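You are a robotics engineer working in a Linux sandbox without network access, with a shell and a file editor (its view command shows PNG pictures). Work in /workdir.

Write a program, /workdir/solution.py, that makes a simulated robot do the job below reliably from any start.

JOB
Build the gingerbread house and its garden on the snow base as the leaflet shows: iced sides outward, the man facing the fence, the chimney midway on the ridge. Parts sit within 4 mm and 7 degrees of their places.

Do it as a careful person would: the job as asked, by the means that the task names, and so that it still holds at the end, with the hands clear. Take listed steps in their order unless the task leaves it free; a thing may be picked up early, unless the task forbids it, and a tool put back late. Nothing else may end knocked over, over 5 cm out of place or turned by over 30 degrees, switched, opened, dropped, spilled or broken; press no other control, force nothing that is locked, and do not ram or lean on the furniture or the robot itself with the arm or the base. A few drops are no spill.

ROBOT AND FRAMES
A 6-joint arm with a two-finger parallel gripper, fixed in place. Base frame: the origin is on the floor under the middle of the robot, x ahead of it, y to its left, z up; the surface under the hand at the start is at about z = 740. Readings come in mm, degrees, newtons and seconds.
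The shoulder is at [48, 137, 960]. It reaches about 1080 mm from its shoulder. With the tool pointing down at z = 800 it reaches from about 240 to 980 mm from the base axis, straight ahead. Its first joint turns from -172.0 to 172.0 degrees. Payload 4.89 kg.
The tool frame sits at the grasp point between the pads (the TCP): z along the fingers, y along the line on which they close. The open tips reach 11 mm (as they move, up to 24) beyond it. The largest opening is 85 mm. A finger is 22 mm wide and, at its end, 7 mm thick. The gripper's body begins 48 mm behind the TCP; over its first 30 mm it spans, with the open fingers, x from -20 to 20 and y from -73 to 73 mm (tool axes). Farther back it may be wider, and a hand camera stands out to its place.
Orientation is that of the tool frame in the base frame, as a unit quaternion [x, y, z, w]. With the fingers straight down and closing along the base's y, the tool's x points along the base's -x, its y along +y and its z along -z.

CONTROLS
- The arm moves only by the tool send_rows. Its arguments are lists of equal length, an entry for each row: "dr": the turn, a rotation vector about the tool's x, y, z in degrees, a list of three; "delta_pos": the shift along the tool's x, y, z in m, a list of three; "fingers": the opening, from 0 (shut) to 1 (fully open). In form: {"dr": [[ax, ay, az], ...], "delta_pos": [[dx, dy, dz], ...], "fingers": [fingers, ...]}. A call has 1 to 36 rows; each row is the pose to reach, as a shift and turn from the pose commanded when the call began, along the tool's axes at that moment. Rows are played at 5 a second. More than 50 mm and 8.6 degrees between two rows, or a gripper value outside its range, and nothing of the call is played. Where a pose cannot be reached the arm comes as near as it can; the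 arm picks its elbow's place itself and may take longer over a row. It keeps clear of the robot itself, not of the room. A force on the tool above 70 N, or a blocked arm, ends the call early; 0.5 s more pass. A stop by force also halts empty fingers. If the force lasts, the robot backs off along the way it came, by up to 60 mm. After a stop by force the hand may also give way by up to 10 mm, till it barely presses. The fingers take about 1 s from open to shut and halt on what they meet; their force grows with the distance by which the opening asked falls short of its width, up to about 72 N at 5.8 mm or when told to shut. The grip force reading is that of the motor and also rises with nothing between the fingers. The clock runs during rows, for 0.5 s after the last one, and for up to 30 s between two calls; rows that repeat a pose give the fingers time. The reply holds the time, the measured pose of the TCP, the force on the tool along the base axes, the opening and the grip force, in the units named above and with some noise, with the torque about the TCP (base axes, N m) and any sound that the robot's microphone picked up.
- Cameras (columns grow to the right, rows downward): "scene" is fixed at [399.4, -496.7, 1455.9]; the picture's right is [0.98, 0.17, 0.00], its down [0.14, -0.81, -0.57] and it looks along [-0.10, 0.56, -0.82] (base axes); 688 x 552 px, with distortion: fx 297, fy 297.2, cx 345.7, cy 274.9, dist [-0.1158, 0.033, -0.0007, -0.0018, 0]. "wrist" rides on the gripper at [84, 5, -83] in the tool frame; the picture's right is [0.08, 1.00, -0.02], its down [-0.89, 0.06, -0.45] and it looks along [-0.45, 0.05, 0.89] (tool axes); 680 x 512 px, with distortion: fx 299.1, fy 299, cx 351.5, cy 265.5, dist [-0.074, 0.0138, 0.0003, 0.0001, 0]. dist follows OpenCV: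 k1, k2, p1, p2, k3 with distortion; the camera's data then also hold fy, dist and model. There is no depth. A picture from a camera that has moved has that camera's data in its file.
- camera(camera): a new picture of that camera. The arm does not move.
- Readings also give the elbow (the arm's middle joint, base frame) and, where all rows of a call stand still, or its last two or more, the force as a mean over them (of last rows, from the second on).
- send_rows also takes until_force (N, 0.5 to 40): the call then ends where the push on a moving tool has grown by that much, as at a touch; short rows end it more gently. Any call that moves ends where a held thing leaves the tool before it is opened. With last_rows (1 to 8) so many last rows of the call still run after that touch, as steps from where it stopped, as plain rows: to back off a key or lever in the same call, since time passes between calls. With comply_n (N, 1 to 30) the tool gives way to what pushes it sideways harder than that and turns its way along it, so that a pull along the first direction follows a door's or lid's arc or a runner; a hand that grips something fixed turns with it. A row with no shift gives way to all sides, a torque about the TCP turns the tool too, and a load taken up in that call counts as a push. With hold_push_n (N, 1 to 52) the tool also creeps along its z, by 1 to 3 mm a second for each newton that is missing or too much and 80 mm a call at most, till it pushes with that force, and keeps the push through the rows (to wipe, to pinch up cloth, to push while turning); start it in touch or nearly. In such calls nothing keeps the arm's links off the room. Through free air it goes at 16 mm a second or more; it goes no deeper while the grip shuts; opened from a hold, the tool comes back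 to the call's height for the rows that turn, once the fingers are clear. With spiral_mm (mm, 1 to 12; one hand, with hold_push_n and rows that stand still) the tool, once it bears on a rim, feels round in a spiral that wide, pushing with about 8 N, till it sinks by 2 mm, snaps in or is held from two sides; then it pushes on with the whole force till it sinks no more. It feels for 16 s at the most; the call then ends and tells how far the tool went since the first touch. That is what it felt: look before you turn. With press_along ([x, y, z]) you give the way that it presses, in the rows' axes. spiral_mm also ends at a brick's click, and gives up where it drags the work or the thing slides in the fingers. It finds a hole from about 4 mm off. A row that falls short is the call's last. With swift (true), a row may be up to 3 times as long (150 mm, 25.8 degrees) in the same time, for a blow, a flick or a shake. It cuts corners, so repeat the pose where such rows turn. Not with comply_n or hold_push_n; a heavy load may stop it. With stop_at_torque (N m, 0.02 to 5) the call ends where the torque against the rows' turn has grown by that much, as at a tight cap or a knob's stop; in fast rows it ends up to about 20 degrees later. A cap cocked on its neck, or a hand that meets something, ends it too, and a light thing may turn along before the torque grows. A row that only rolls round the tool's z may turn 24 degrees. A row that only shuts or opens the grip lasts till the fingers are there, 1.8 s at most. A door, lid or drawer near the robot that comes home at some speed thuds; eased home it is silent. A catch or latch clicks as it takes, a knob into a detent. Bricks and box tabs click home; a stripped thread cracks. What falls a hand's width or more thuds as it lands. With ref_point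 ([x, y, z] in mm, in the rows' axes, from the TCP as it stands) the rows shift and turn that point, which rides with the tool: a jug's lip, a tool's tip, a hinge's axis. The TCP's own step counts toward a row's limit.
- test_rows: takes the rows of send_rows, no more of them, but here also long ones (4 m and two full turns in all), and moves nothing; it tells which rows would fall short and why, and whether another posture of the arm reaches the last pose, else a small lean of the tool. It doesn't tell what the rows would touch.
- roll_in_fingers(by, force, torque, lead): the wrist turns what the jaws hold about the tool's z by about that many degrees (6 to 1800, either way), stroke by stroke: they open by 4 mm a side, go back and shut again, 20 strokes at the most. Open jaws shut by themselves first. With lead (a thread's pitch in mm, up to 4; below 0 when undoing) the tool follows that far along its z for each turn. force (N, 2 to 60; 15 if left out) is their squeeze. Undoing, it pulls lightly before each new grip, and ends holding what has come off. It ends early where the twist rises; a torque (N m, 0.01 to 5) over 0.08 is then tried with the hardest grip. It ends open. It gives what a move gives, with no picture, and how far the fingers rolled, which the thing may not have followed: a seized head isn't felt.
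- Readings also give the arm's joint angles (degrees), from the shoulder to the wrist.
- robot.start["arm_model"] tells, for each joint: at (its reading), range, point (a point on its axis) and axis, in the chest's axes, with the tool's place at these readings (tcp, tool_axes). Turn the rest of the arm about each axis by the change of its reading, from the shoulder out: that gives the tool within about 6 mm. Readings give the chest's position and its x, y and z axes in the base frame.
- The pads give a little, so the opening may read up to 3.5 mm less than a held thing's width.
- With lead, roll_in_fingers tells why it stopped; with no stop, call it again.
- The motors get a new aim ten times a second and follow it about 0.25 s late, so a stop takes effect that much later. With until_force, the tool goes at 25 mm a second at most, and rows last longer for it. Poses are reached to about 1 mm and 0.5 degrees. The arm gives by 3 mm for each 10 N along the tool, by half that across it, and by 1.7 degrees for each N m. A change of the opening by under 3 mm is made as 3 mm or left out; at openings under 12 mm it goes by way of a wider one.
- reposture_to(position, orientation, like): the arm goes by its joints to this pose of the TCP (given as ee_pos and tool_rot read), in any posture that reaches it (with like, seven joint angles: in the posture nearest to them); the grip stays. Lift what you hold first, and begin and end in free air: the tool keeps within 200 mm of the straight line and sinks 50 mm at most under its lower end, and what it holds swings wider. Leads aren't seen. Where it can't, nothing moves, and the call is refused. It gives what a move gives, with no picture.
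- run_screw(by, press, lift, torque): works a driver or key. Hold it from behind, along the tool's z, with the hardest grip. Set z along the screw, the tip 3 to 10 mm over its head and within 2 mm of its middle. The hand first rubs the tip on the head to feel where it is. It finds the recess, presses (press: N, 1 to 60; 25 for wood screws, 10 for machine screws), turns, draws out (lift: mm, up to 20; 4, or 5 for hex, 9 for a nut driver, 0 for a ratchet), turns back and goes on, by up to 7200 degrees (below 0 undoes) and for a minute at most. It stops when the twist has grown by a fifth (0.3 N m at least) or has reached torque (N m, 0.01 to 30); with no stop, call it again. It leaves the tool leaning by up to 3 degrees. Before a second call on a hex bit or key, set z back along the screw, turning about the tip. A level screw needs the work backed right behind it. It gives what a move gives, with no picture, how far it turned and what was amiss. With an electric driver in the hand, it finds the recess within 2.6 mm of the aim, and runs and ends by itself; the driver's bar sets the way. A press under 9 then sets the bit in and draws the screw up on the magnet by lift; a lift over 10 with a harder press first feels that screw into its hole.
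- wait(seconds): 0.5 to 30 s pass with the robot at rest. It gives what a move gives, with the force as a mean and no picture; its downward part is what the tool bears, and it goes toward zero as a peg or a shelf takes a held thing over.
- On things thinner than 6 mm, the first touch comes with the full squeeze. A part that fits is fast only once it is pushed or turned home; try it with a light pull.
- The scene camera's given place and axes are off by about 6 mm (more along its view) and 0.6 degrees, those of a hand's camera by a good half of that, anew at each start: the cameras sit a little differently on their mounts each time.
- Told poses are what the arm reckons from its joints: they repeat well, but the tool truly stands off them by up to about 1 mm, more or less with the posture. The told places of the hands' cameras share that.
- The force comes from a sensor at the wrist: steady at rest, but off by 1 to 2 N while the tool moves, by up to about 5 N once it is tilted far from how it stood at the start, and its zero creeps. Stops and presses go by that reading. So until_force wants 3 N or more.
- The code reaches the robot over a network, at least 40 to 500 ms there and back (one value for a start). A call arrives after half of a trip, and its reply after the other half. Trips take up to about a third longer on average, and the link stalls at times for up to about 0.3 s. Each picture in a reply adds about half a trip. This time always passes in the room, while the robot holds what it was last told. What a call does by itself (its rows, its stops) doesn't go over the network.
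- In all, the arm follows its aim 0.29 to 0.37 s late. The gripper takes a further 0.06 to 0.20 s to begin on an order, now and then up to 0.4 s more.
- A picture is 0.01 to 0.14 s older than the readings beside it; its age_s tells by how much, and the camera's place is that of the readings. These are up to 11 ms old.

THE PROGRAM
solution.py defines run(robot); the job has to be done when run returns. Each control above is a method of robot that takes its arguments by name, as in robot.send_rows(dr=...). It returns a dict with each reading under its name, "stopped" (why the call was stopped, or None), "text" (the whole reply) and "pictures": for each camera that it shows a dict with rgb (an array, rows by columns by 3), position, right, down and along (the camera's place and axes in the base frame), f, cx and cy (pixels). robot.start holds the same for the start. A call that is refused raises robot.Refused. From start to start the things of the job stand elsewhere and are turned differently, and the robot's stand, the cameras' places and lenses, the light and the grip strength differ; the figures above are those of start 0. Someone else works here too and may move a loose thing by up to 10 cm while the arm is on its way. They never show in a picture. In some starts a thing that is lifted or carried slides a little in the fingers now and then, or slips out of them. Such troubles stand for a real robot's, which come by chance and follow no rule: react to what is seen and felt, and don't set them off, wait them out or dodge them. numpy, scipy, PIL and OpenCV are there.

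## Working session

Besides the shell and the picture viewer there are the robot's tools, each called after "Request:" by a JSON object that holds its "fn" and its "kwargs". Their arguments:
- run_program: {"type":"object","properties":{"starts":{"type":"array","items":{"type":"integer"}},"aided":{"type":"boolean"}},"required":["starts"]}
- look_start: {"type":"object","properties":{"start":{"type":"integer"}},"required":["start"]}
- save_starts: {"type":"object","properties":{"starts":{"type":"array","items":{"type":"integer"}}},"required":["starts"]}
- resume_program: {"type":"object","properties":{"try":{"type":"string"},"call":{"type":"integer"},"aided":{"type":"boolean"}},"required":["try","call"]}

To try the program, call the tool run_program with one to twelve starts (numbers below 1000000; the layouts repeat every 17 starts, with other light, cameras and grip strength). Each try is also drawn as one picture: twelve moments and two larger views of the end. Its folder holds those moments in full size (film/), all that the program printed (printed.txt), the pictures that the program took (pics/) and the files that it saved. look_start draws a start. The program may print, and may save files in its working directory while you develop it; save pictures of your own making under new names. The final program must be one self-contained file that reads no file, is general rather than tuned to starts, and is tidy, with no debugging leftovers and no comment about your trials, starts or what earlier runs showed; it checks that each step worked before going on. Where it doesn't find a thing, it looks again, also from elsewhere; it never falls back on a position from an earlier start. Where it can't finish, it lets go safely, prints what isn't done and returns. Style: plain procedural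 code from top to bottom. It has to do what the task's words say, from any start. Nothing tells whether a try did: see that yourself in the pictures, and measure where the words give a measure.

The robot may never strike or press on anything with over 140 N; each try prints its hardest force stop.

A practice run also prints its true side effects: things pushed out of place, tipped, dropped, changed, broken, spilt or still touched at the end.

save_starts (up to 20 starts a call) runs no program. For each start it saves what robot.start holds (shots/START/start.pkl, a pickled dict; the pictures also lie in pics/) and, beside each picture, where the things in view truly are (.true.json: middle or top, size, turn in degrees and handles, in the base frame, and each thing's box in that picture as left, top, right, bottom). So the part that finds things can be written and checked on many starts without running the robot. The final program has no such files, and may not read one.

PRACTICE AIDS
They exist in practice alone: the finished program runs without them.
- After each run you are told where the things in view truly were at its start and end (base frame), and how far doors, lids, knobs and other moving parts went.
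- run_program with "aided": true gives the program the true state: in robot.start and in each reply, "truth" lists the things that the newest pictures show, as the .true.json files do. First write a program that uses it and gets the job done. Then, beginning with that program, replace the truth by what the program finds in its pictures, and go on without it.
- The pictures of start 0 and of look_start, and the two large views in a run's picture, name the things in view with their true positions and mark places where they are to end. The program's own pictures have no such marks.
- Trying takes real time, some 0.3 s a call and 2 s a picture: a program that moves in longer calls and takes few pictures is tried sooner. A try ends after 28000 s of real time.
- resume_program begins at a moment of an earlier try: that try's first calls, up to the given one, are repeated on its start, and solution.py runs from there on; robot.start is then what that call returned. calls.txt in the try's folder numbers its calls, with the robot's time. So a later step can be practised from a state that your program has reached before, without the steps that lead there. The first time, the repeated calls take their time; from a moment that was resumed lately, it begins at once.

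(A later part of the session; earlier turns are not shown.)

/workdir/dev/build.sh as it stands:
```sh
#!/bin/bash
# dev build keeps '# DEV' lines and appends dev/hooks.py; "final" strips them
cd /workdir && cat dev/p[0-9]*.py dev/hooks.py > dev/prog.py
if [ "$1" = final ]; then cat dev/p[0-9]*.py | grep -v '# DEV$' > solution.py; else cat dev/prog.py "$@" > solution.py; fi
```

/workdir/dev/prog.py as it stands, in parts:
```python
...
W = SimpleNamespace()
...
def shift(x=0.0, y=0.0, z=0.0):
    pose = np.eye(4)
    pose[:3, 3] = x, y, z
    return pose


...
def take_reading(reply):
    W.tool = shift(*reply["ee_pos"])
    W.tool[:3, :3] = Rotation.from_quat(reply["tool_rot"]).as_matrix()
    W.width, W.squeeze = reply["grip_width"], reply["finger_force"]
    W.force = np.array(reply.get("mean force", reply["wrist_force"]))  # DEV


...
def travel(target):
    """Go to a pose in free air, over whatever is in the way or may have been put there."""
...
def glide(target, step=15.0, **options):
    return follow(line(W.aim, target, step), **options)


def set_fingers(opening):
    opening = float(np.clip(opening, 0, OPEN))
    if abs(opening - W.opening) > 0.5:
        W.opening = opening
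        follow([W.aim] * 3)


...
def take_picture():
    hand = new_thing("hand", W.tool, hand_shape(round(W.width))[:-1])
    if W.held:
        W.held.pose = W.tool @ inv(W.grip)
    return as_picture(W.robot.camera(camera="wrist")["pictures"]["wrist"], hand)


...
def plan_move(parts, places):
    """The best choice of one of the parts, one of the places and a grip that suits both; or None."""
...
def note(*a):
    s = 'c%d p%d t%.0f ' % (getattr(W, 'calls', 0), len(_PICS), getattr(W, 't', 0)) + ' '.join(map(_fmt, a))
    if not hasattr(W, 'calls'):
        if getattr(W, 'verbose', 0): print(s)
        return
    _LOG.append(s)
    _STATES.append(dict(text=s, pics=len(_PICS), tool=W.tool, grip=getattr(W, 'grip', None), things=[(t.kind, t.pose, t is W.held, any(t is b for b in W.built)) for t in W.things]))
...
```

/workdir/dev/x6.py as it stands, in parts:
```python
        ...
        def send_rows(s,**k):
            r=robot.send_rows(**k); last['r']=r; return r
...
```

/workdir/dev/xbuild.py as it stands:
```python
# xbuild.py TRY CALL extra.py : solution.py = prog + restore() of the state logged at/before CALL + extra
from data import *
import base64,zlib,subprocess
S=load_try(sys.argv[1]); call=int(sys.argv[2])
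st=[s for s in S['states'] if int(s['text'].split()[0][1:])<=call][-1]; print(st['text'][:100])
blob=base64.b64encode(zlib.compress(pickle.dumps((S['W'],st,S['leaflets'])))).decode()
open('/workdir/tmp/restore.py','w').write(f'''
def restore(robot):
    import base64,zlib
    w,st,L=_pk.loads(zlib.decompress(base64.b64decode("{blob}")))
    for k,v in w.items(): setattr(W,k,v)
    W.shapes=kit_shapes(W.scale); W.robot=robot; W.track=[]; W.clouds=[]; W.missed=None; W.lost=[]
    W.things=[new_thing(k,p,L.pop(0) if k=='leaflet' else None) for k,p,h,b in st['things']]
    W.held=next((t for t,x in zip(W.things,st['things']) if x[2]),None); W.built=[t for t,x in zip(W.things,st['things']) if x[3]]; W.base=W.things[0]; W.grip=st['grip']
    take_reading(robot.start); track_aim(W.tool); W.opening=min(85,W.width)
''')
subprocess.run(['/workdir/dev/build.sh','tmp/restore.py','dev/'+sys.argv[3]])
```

View /workdir/tmp/a.png

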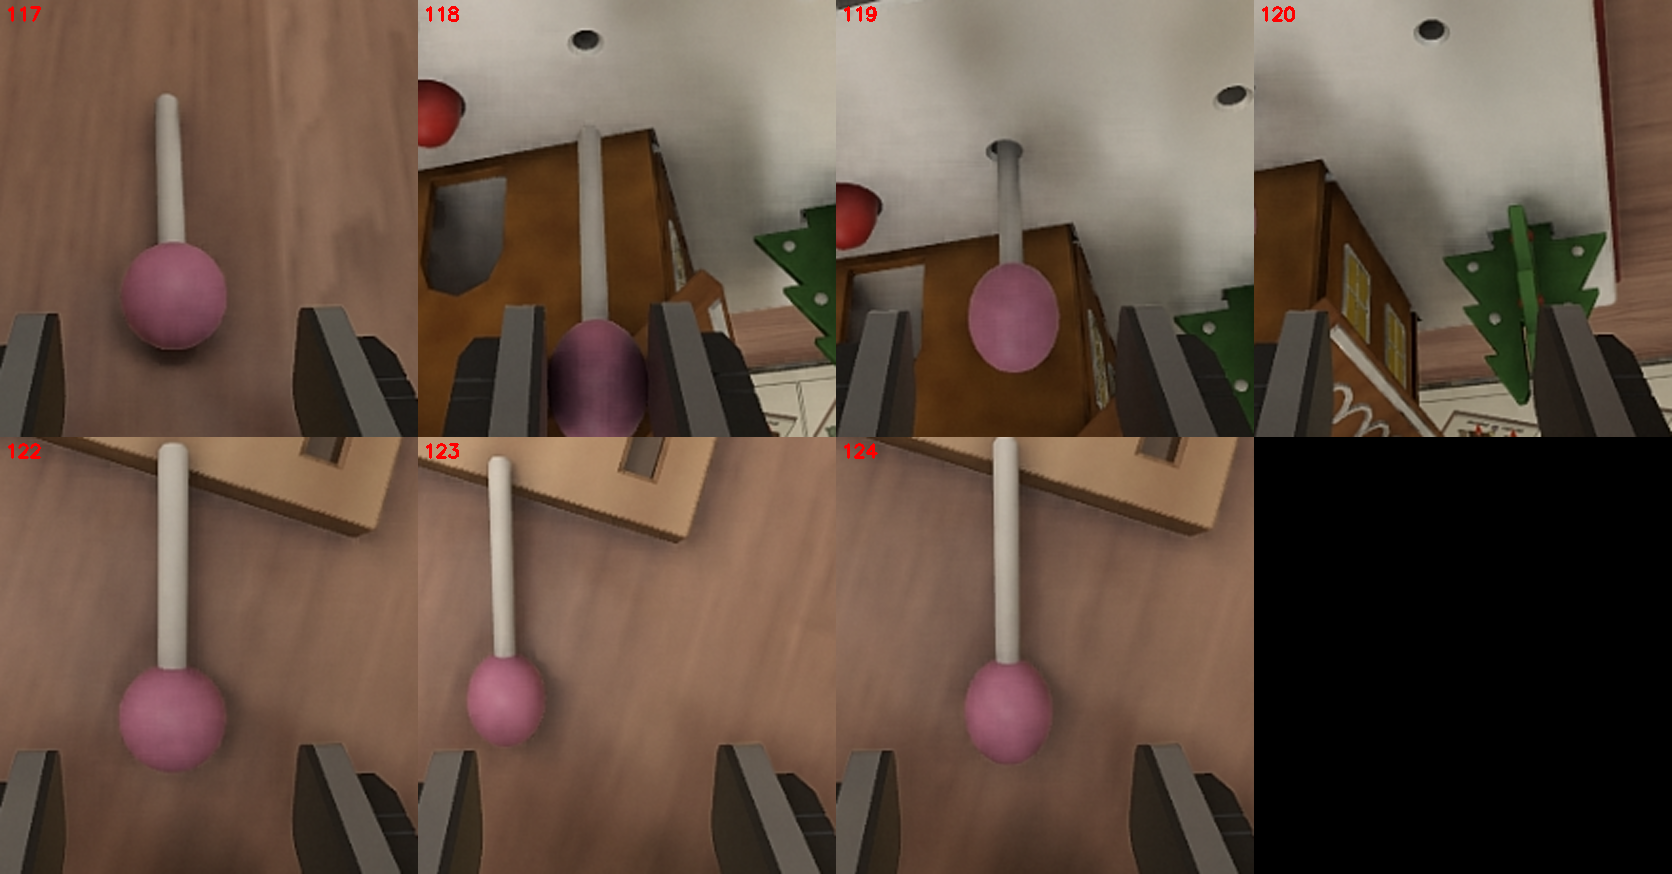

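```bash
cd /workdir/dev && grep -m1 "==" ../runs/018_start224/log.txt && cat > x9.py <<'E'
def _run(robot):
    restore(robot)
    def fing(vals):
        W.opening=vals[-1]; n=len(vals); t0=W.t if hasattr(W,'t') else 0
        r=robot.send_rows(dr=[[0,0,0]]*n,delta_pos=[[0,0,0]]*n,fingers=[v/85 for v in vals]); take_reading(r); return r
    fing([30]*3)
    for tot,n in ((4,4),(4.5,9),(5,20),(7,14),(8,32),(2,4),(1,1),(2,1),(2.8,1),(3.2,1)):
        fing([40]*2); a=fing([30]*2); r=fing(list(np.linspace(30,30-tot,n+1)[1:])); note('ramp',tot,n,a['grip_width'],r['grip_width'],r['t']-a['t'])
    note(r['text'])
    fing([10]*2); a=fing([10]*2); r=fing([8.5]); note('narrow',a['grip_width'],r['grip_width'],r['t']-a['t'],r['text'][:300])
    for v in (5,3.4,3,2.7,2.4,2,1):
        fing([14]*2); r=fing([v]*3); note('low',v,r['grip_width'],r['finger_force'])
    pops=[t for t in W.things if t.kind=='pop']; by={t.kind:t for t in W.things}
    for part,mode in ((by['purple gumdrop'],'ramp'),(by['yellow gumdrop'],'step'),(by['red gumdrop'],'direct'),(pops[0],'ramp'),(pops[1],'direct')):
        plan=plan_move([part],[part.pose]); g=plan.start@plan.grip; w=plan.width
        travel(g@shift(z=-50)); set_fingers(w+16); glide(g,until_force=6); take_picture()
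        for s in (0.6,1.0,1.4,1.4,1.8,1.8,2.2,2.2,2.8,2.8,3.5,4.5):
            if mode=='ramp': fing([w+3]*2); fing(list(np.linspace(w+3,w-s,25)[1:]))
            elif mode=='step': fing([w-s+3.1]*2); fing([w-s]*2)
            else: fing([w-s]*3)
            r=robot.wait(seconds=0.5); note(part.kind,mode,w,s,r['grip_width'],r['finger_force']); fing([w+16]*3); take_picture()
        glide(g@shift(z=-50))
E
python xbuild.py 018_start224 $(grep -m1 "==" ../runs/018_start224/log.txt | cut -d' ' -f1 | tr -d c) x9.py
```

```text
c91 p46 t222 == window gable 3.04 [0.0 0.0 79.8] [-0.0 0.0 77.7] [0.0 0.0 72.5]
c91 p46 t222 == window gable 3.04 [0.0 0.0 79.8] [-0.0 0.0 77.7] [0.0 0.0 72.5]
```

```bash
cd /workdir && cat dev/x9.py && wc -l dev/p*.py
```

```text
def _run(robot):
    restore(robot)
    def fing(vals):
        W.opening=vals[-1]; n=len(vals); t0=W.t if hasattr(W,'t') else 0
        r=robot.send_rows(dr=[[0,0,0]]*n,delta_pos=[[0,0,0]]*n,fingers=[v/85 for v in vals]); take_reading(r); return r
    fing([30]*3)
    for tot,n in ((4,4),(4.5,9),(5,20),(7,14),(8,32),(2,4),(1,1),(2,1),(2.8,1),(3.2,1)):
        fing([40]*2); a=fing([30]*2); r=fing(list(np.linspace(30,30-tot,n+1)[1:])); note('ramp',tot,n,a['grip_width'],r['grip_width'],r['t']-a['t'])
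    note(r['text'])
    fing([10]*2); a=fing([10]*2); r=fing([8.5]); note('narrow',a['grip_width'],r['grip_width'],r['t']-a['t'],r['text'][:300])
    for v in (5,3.4,3,2.7,2.4,2,1):
        fing([14]*2); r=fing([v]*3); note('low',v,r['grip_width'],r['finger_force'])
    pops=[t for t in W.things if t.kind=='pop']; by={t.kind:t for t in W.things}
    for part,mode in ((by['purple gumdrop'],'ramp'),(by['yellow gumdrop'],'step'),(by['red gumdrop'],'direct'),(pops[0],'ramp'),(pops[1],'direct')):
        plan=plan_move([part],[part.pose]); g=plan.start@plan.grip; w=plan.width
        travel(g@shift(z=-50)); set_fingers(w+16); glide(g,until_force=6); take_picture()
        for s in (0.6,1.0,1.4,1.4,1.8,1.8,2.2,2.2,2.8,2.8,3.5,4.5):
            if mode=='ramp': fing([w+3]*2); fing(list(np.linspace(w+3,w-s,25)[1:]))
            elif mode=='step': fing([w-s+3.1]*2); fing([w-s]*2)
            else: fing([w-s]*3)
            r=robot.wait(seconds=0.5); note(part.kind,mode,w,s,r['grip_width'],r['finger_force']); fing([w+16]*3); take_picture()
        glide(g@shift(z=-50))
   175 dev/p1_motion.py
   237 dev/p2_shapes.py
   220 dev/p3_vision.py
    80 dev/p4_finding.py
   269 dev/p5_things.py
   233 dev/p6_travel.py
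    92 dev/p7_icing.py
   168 dev/p8_plan.py
   324 dev/p9_job.py
  1846 dev/prog.py
  3644 total
```

Request:
{"fn": "resume_program", "kwargs": {"try": "018_start224", "call": 91, "aided": true}}

```text
start 224: the program ran to its end; ended at 892 s after 346 calls; force stops 0; side effects: house pop0 broken; house red broken; house yellow broken; picture: runs/019_start224/film.png
truly, at the start (base frame, mm): snow base middle [635.0, 328.0, 749.0], turned -52.0 degrees; window gable middle [587.0, 611.0, 801.0], turned 142.0 degrees; door gable middle [565.0, 582.0, 801.0], turned 142.0 degrees; side wall middle [542.0, 554.0, 778.0], turned 142.0 degrees; roof panel middle [383.0, 448.0, 751.0], turned -75.0 degrees; lower tree half middle [874.0, 244.0, 779.0], turned 130.0 degrees; upper tree half middle [927.0, 177.0, 778.0], turned -52.0 degrees; biscuit fence middle [817.0, 200.0, 765.0], turned 128.0 degrees; cake pop middle [704.0, -59.0, 748.0], turned 79.0 degrees; side wall middle [520.0, 525.0, 778.0], turned 142.0 degrees; roof panel middle [735.0, 104.0, 751.0], turned -42.0 degrees; lower tree half middle [846.0, 222.0, 779.0], turned 128.0 degrees; upper tree half middle [899.0, 154.0, 778.0], turned -52.0 degrees; biscuit fence middle [789.0, 177.0, 765.0], turned 128.0 degrees; cake pop middle [834.0, 15.0, 748.0], turned -32.0 degrees; gingerbread man middle [870.0, 132.0, 779.0], turned 128.0 degrees
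truly, at the end (base frame, mm): snow base middle [635.0, 328.0, 749.0], turned -52.0 degrees; window gable middle [587.0, 611.0, 801.0], turned 142.0 degrees; door gable middle [565.0, 582.0, 801.0], turned 142.0 degrees; side wall middle [542.0, 554.0, 778.0], turned 142.0 degrees; roof panel middle [383.0, 448.0, 751.0], turned -75.0 degrees; lower tree half middle [874.0, 244.0, 779.0], turned 130.0 degrees; upper tree half middle [927.0, 177.0, 778.0], turned -52.0 degrees; biscuit fence middle [817.0, 200.0, 765.0], turned 128.0 degrees; cake pop middle [701.0, -59.0, 747.0], turned 78.0 degrees; side wall middle [520.0, 525.0, 778.0], turned 142.0 degrees; roof panel middle [735.0, 104.0, 751.0], turned -42.0 degrees; lower tree half middle [846.0, 222.0, 779.0], turned 128.0 degrees; upper tree half middle [899.0, 154.0, 778.0], turned -52.0 degrees; biscuit fence middle [789.0, 177.0, 765.0], turned 128.0 degrees; cake pop middle [836.0, 19.0, 747.0], turned -33.0 degrees; gingerbread man middle [870.0, 132.0, 779.0], turned 128.0 degrees
real 489 cpu 16 troubles 0
```

```bash
cd /workdir && cat runs/019_start224/log.txt | cut -c1-400 | head -100; ls runs/019_start224/pics | wc -l
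```

```text
c4 p0 t231 ramp 4 4 29.60 26.90 1.70
c7 p0 t237 ramp 4.50 9 29.60 26.90 2.70
c10 p0 t245 ramp 5 20 29.60 26.90 4.90
c13 p0 t252 ramp 7 14 29.60 23.80 3.80
c16 p0 t263 ramp 8 32 29.60 23.80 7.40
c19 p0 t268 ramp 2 4 29.60 29.60 1.80
c22 p0 t273 ramp 1 1 29.60 29.60 1.20
c25 p0 t277 ramp 2 1 29.60 29.60 1.20
c28 p0 t282 ramp 2.80 1 29.60 26.50 1.70
c31 p0 t287 ramp 3.20 1 29.60 26.50 1.70
c31 p0 t287 t: 287.1
ee_pos: [855.7, 171.4, 893.0]
tool_rot: [0.961, -0.046, -0.109, 0.249]
wrist_force: [0.6, 0.6, 0.2]
mean force: [0.54, 0.45, 0.33]
ft_torque: [-0.03, 0.02, -0.06]
grip_width: 26.5
finger_force: 0.1
joint angles: [9.9, 72.2, 0.0, 11.4, 63.6, 114.9, -160.2]
elbow: [457.1, 76.0, 1090.1]
joints allow a turn about the tool's z of: [330.0, -10.0]
chest position: [-0.2, -0.1, 960.1]
chest axes: [[1.0, 0.0, 0.0], [0.0, 1.0, 0.0], [0.0, 0.0, 1.0]]
c34 p0 t291 narrow 9.40 9.40 1.20 t: 291.4
ee_pos: [855.7, 171.4, 893.0]
tool_rot: [0.961, -0.046, -0.109, 0.249]
wrist_force: [0.6, 0.5, 0.5]
mean force: [0.58, 0.39, 0.29]
ft_torque: [-0.02, -0.01, -0.05]
grip_width: 9.4
finger_force: 0.1
joint angles: [9.9, 72.2, 0.0, 11.4, 63.6, 114.9, -160.2]
elbow: [457.1, 76.0, 1090.1]
joints
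c36 p0 t295 low 5 4.30 0.10
c38 p0 t298 low 3.40 3.10 0.20
c40 p0 t302 low 3 2.30 0.20
c42 p0 t305 low 2.70 2.70 0.20
c44 p0 t309 low 2.40 1.20 0.20
c46 p0 t312 low 2 2.70 0.00
c48 p0 t316 low 1 0.00 57.40
c55 p1 t341 purple gumdrop ramp 15.29 0.60 15.20 0.30
c60 p2 t352 purple gumdrop ramp 15.29 1.00 15.20 0.70
c64 p3 t363 REPLY stopped in row 24: the held thing left the tool; the commanded pose is {} [0.5 -0.4 1.2]
c65 p3 t364 purple gumdrop ramp 15.29 1.40 14.80 4.40
c70 p4 t376 purple gumdrop ramp 15.29 1.40 15.20 0.10
c75 p5 t387 purple gumdrop ramp 15.29 1.80 15.20 0.10
c80 p6 t399 purple gumdrop ramp 15.29 1.80 15.20 0.00
c85 p7 t411 purple gumdrop ramp 15.29 2.20 14.40 9.90
c90 p8 t422 purple gumdrop ramp 15.29 2.20 14.40 8.10
c95 p9 t433 purple gumdrop ramp 15.29 2.80 14.40 7.70
c100 p10 t446 purple gumdrop ramp 15.29 2.80 13.30 0.10
c105 p11 t457 purple gumdrop ramp 15.29 3.50 12.90 2.40
c110 p12 t470 purple gumdrop ramp 15.29 4.50 12.50 8.90
c119 p14 t491 yellow gumdrop step 15.29 0.60 15.20 1.50
c124 p15 t498 yellow gumdrop step 15.29 1.00 14.80 4.10
c129 p16 t505 yellow gumdrop step 15.29 1.40 14.80 5.60
c134 p17 t512 yellow gumdrop step 15.29 1.40 13.70 0.00
c139 p18 t518 yellow gumdrop step 15.29 1.80 13.70 0.10
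c144 p19 t526 yellow gumdrop step 15.29 1.80 13.70 0.20
c149 p20 t533 yellow gumdrop step 15.29 2.20 13.70 0.10
c154 p21 t539 yellow gumdrop step 15.29 2.20 13.70 0.00
c159 p22 t546 yellow gumdrop step 15.29 2.80 13.30 2.50
c164 p23 t553 yellow gumdrop step 15.29 2.80 13.30 1.20
c169 p24 t560 yellow gumdrop step 15.29 3.50 12.10 1.00
c174 p25 t567 yellow gumdrop step 15.29 4.50 11.70 4.10
c182 p27 t589 red gumdrop direct 15.29 0.60 15.20 0.50
c186 p28 t595 red gumdrop direct 15.29 1.00 14.80 3.10
c190 p29 t601 red gumdrop direct 15.29 1.40 14.80 5.20
c193 p30 t606 REPLY stopped in row 3: the held thing left the tool; the commanded pose is  {} [0.9 -0.4 0.4]
c194 p30 t607 red gumdrop direct 15.29 1.40 14.00 0.00
c198 p31 t613 red gumdrop direct 15.29 1.80 13.30 0.20
c202 p32 t619 red gumdrop direct 15.29 1.80 13.30 0.00
c206 p33 t625 red gumdrop direct 15.29 2.20 13.30 0.10
c210 p34 t631 red gumdrop direct 15.29 2.20 13.30 0.10
c214 p35 t637 red gumdrop direct 15.29 2.80 12.90 2.20
c218 p36 t642 red gumdrop direct 15.29 2.80 12.90 1.20
c222 p37 t648 red gumdrop direct 15.29 3.50 12.50 3.70
c225 p38 t653 REPLY stopped in row 3: the held thing left the tool; the commanded pose is  {} [0.8 -0.2 0.6]
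c226 p38 t655 red gumdrop direct 15.29 4.50 11.30 0.10
c236 p40 t679 pop ramp 20.92 0.60 20.70 0.10
c241 p41 t691 pop ramp 20.92 1.00 21.10 0.10
c246 p42 t702 pop ramp 20.92 1.40 21.10 0.00
c251 p43 t714 pop ramp 20.92 1.40 21.10 0.00
c256 p44 t725 pop ramp 20.92 1.80 21.10 0.00
c261 p45 t736 pop ramp 20.92 1.80 21.10 0.00
c266 p46 t748 pop ramp 20.92 2.20 18.70 2.80
c271 p47 t760 pop ramp 20.92 2.20 19.10 2.20
c276 p48 t771 pop ramp 20.92 2.80 18.70 3.20
c281 p49 t782 pop ramp 20.92 2.80 19.10 2.60
c286 p50 t794 pop ramp 20.92 3.50 18.70 0.00
c291 p51 t805 pop ramp 20.92 4.50 17.90 0.10
c299 p53 t822 pop direct 20.92 0.60 19.90 1.30
c303 p54 t828 pop direct 20.92 1.00 20.30 0.20
c307 p55 t834 pop direct 20.92 1.40 19.50 1.80
c311 p56 t840 pop direct 20.92 1.40 19.50 2.00
c315 p57 t846 pop direct 20.92 1.80 18.30 4.30
c319 p58 t852 pop direct 20.92 1.80 19.10 1.90
c323 p59 t858 pop direct 20.92 2.20 18.30 4.10
c327 p60 t864 pop direct 20.92 2.20 17.90 6.00
132
```

```bash
cd /workdir && cat dev/p1_motion.py dev/hooks.py
```

```text
"""Build the gingerbread house and its garden on the snow base.

All things are known by their shapes, up to one common scale. They are found by
fitting the edges of these shapes to pictures of the hand's camera. Each part is
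looked at, gripped, looked at in the hand, set in by touch and checked in its place.

Lengths are in mm and angles in degrees; poses are 4x4 matrices in the base frame.
"""
from functools import lru_cache
from itertools import product
from types import SimpleNamespace

import cv2
import numpy as np
from scipy import ndimage
from scipy.spatial.transform import Rotation

# What is known about the robot and the room; run() fills it.
W = SimpleNamespace()


# ---------------------------------------------------------------- poses

def shift(x=0.0, y=0.0, z=0.0):
    pose = np.eye(4)
    pose[:3, 3] = x, y, z
    return pose


def turn(x=0.0, y=0.0, z=0.0):
    """The turn about the rotation vector (x, y, z)."""
    pose = np.eye(4)
    pose[:3, :3] = cv2.Rodrigues(np.radians([x, y, z]))[0]
    return pose


def inv(pose):
    return np.linalg.inv(pose)


def apply(pose, points):
    return np.asarray(points, float) @ pose[:3, :3].T + pose[:3, 3]


def norm(vectors):
    return np.sqrt(np.einsum("...i,...i", vectors, vectors))


def unit(vectors):
    return vectors / (norm(vectors)[..., None] + 1e-12)


def rotvec(pose):
    return Rotation.from_matrix(pose[:3, :3]).as_rotvec(degrees=True)


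def gap(a, b):
    """The distance and the angle between two poses."""
    return norm(a[:3, 3] - b[:3, 3]), norm(rotvec(inv(a) @ b))


def sind(angle):
    return np.sin(np.radians(angle))


def cosd(angle):
    return np.cos(np.radians(angle))


def atand(y, x):
    return np.degrees(np.arctan2(y, x))


# ---------------------------------------------------------------- the arm

SHOULDER = np.array([60.0, 0.0, 960.0])
UPPER_ARM, FOREARM, WRIST_SIDE, WRIST_LINK, HAND_LENGTH = 425.0, 392.0, 134.0, 100.0, 242.0
STRETCH, FOLD, SPIN_RANGE = 813.0, 190.0, 167.0
OPEN = 85.0
DOWN = np.diag([-1.0, 1.0, -1.0, 1.0])


def arm_coords(pose):
    """A tool pose as (swing, radius, height, pitch, roll, spin), which follow the joints."""
    wrist = pose[:3, 3] - HAND_LENGTH * pose[:3, 2] - SHOULDER
    side = min(1.0, WRIST_SIDE / norm(wrist[:2]))
    swing = atand(wrist[1], wrist[0]) - np.degrees(np.arcsin(side))
    local = turn(z=-swing) @ shift(-SHOULDER[0]) @ pose
    pitch = atand(local[0, 2], -local[2, 2])
    roll = np.degrees(np.arcsin(np.clip(local[1, 2], -1, 1)))
    spin = atand(local[1, 0], local[1, 1])
    return np.array([swing, local[0, 3], local[2, 3], pitch, roll, spin])


def arm_pose(coords):
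    swing, radius, height, pitch, roll, spin = coords
    place = shift(radius, WRIST_SIDE + HAND_LENGTH * sind(roll), height)
    return (shift(SHOULDER[0]) @ turn(z=swing) @ place
            @ turn(y=-pitch) @ turn(x=roll) @ turn(z=-spin) @ DOWN)


def forearm_end(coords):
    """Where the forearm ends, outward and upward from the shoulder."""
    _, radius, height, pitch, roll, _ = coords
    length = HAND_LENGTH * cosd(roll)
    return np.array([radius - length * sind(pitch) - WRIST_LINK * cosd(pitch),
                     height - SHOULDER[2] + length * cosd(pitch) - WRIST_LINK * sind(pitch)])


def reachable(pose):
    coords = arm_coords(pose)
    return (FOLD < norm(forearm_end(coords)) <= STRETCH
            and abs(coords[4]) < 72 and abs(coords[5]) < SPIN_RANGE)


def within_reach(coords):
    """The same arm coordinates, drawn in or pushed out as far as the arm's length needs."""
    out, up = forearm_end(coords)
    least, most = (np.sqrt(max(span ** 2 - up ** 2, 0.0)) for span in (FOLD + 1, STRETCH - 0.1))
    return np.add(coords, [0, np.clip(out, max(least, 100), most) - out, 0, 0, 0, 0])


def bearing(point):
    return atand(point[1] - SHOULDER[1], point[0] - SHOULDER[0])


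# ---------------------------------------------------------------- moving

def take_reading(reply):
    W.tool = shift(*reply["ee_pos"])
    W.tool[:3, :3] = Rotation.from_quat(reply["tool_rot"]).as_matrix()
    W.width, W.squeeze = reply["grip_width"], reply["finger_force"]
    W.force = np.array(reply.get("mean force", reply["wrist_force"]))  # DEV


def line(start, end, step=40.0, angle_step=7.0):
    """Poses along the straight way between two poses, without the first."""
    distance, angle = gap(start, end)
    count = max(1, int(np.ceil(max(distance / step, angle / angle_step))))
    move, spin = end[:3, 3] - start[:3, 3], rotvec(inv(start) @ end)
    return [shift(*move * part) @ start @ turn(*spin * part)
            for part in np.arange(1, count + 1) / count]


def track_aim(aim):
    """Keep W.aim, the pose that the robot was last told, in line with the readings since its last stop.

    A single reading stands up to a millimetre off that pose; many of them tell it better.
    """
    if not W.track or gap(aim, W.track[-1][0])[0] > 3:
        W.track = W.track[-11:] + [(aim, W.tool)]
    star = 110 * np.r_[np.eye(3), -np.eye(3)]
    aimed, read = (np.concatenate([apply(pose, star) for pose in poses]) for poses in zip(*W.track))
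    fix = shift(*read.mean(axis=0))
    fix[:3, :3] = Rotation.align_vectors(read - read.mean(axis=0), aimed - aimed.mean(axis=0))[0].as_matrix()
    fix = fix @ shift(*-aimed.mean(axis=0))
    W.aim, W.track = fix @ aim, [(fix @ pose, reading) for pose, reading in W.track]


def follow(poses, **options):
    """Play poses as rows. False if a force or the arm's limits ended the move early."""
    for first in range(0, len(poses), 36):
        some = poses[first:first + 36]
        rows = [inv(W.aim) @ pose for pose in some]
        reply = W.robot.send_rows(dr=[rotvec(row).tolist() for row in rows],
                                  delta_pos=[(row[:3, 3] / 1000).tolist() for row in rows],
                                  fingers=[W.opening / OPEN] * len(rows), **options)
        take_reading(reply)
        distance, angle = gap(W.tool, some[-1])
        if reply["stopped"] or "hold_push_n" in options or distance > 2 or angle > 0.8:
            W.track = []
        track_aim(some[-1])
        if reply["stopped"] or distance > 8 or angle > 1.5:
            return False
    return True


# ---- dev hooks
import pickle as _pk, time as _time, traceback as _tb
np.set_printoptions(precision=1, suppress=True, linewidth=200)
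_LOG = []; _PICS = []; _STATES = []; _CALLS = []
def _fmt(a):
    if isinstance(a, (float, np.floating)): return '%.2f' % a
    if isinstance(a, (list, tuple)): return '(' + ' '.join(map(_fmt, a)) + ')'
    if isinstance(a, np.ndarray): return '[' + ' '.join('%.1f' % x for x in a.ravel()) + ']'
    return str(a)
def six(p): return np.r_[p[:3, 3], rotvec(p)]
def truth_gap(thing):
    T = [t for t in (_PICS[-1]['truth'] or [] if _PICS else []) if thing.kind.split()[-1] in t['name'] and thing.kind.split()[0] in t['name']]
    if not T: return 'T?'
    m = middle_of(thing); t = min(T, key=lambda t: norm(t['centre'] - m))
    return 'T' + _fmt((t['centre'] - m) @ thing.pose[:3, :3]) + '/%.0f' % (t['tilt'] - np.degrees(np.arccos(min(1, thing.pose[2, 2]))))
def note(*a):
    s = 'c%d p%d t%.0f ' % (getattr(W, 'calls', 0), len(_PICS), getattr(W, 't', 0)) + ' '.join(map(_fmt, a))
    if not hasattr(W, 'calls'):
        if getattr(W, 'verbose', 0): print(s)
        return
    _LOG.append(s)
    _STATES.append(dict(text=s, pics=len(_PICS), tool=W.tool, grip=getattr(W, 'grip', None), things=[(t.kind, t.pose, t is W.held, any(t is b for b in W.built)) for t in W.things]))
class _Spy:
    def __init__(s, r): s.r = r; s.start = r.start; s.Refused = r.Refused; W.calls = 0
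    def __getattr__(s, k):
        def f(**kw):
            W.calls += 1; r = getattr(s.r, k)(**kw); W.t = r.get('t', getattr(W, 't', 0))
            if k == 'camera':
                p = dict(r['pictures'][kw['camera']]); p.pop('rgb')
                _PICS.append(dict(pic=p, cam=kw['camera'], tool=W.tool, width=W.width, truth=r.get('truth'), call=W.calls))
            else:
                _CALLS.append((W.calls, {q: v for q, v in kw.items() if q not in ('dr', 'delta_pos', 'fingers')}, {q: v for q, v in r.items() if q not in ('pictures', 'truth', 'text')}))
                ex = {q: r[q] for q in r if q not in s.start and q not in ('mean force', 'truth') and not q.startswith(('joints allow', 'stopped in', 'stops so'))}
                if ex or (r['stopped'] and 'as was asked' not in r['stopped']): note('REPLY', (r['stopped'] or '')[:70], str(ex)[:150], np.array(r['wrist_force']))
            return r
        return f
_run = run
def run(robot):
    t0 = _time.time(); c0 = _time.process_time()
    try: _run(_Spy(robot))
    except Exception: note('CRASH', _tb.format_exc()); print(_tb.format_exc()[-600:])
    finally:
        open('log.txt', 'w').write('\n'.join(_LOG) + '\n')
        keep = {k: getattr(W, k, None) for k in ('mount', 'mount_error', 'scale', 'table', 'white', 'clutter', 'heights', 'spots')}
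        _pk.dump(dict(pics=_PICS, states=_STATES, calls=_CALLS, W=keep, leaflets=[t.shape for t in W.things if t.kind == 'leaflet']), open('state.pkl', 'wb'))
        print('real %.0f cpu %.0f troubles %d' % (_time.time() - t0, _time.process_time() - c0, sum('TROUBLE' in l for l in _LOG)))
```

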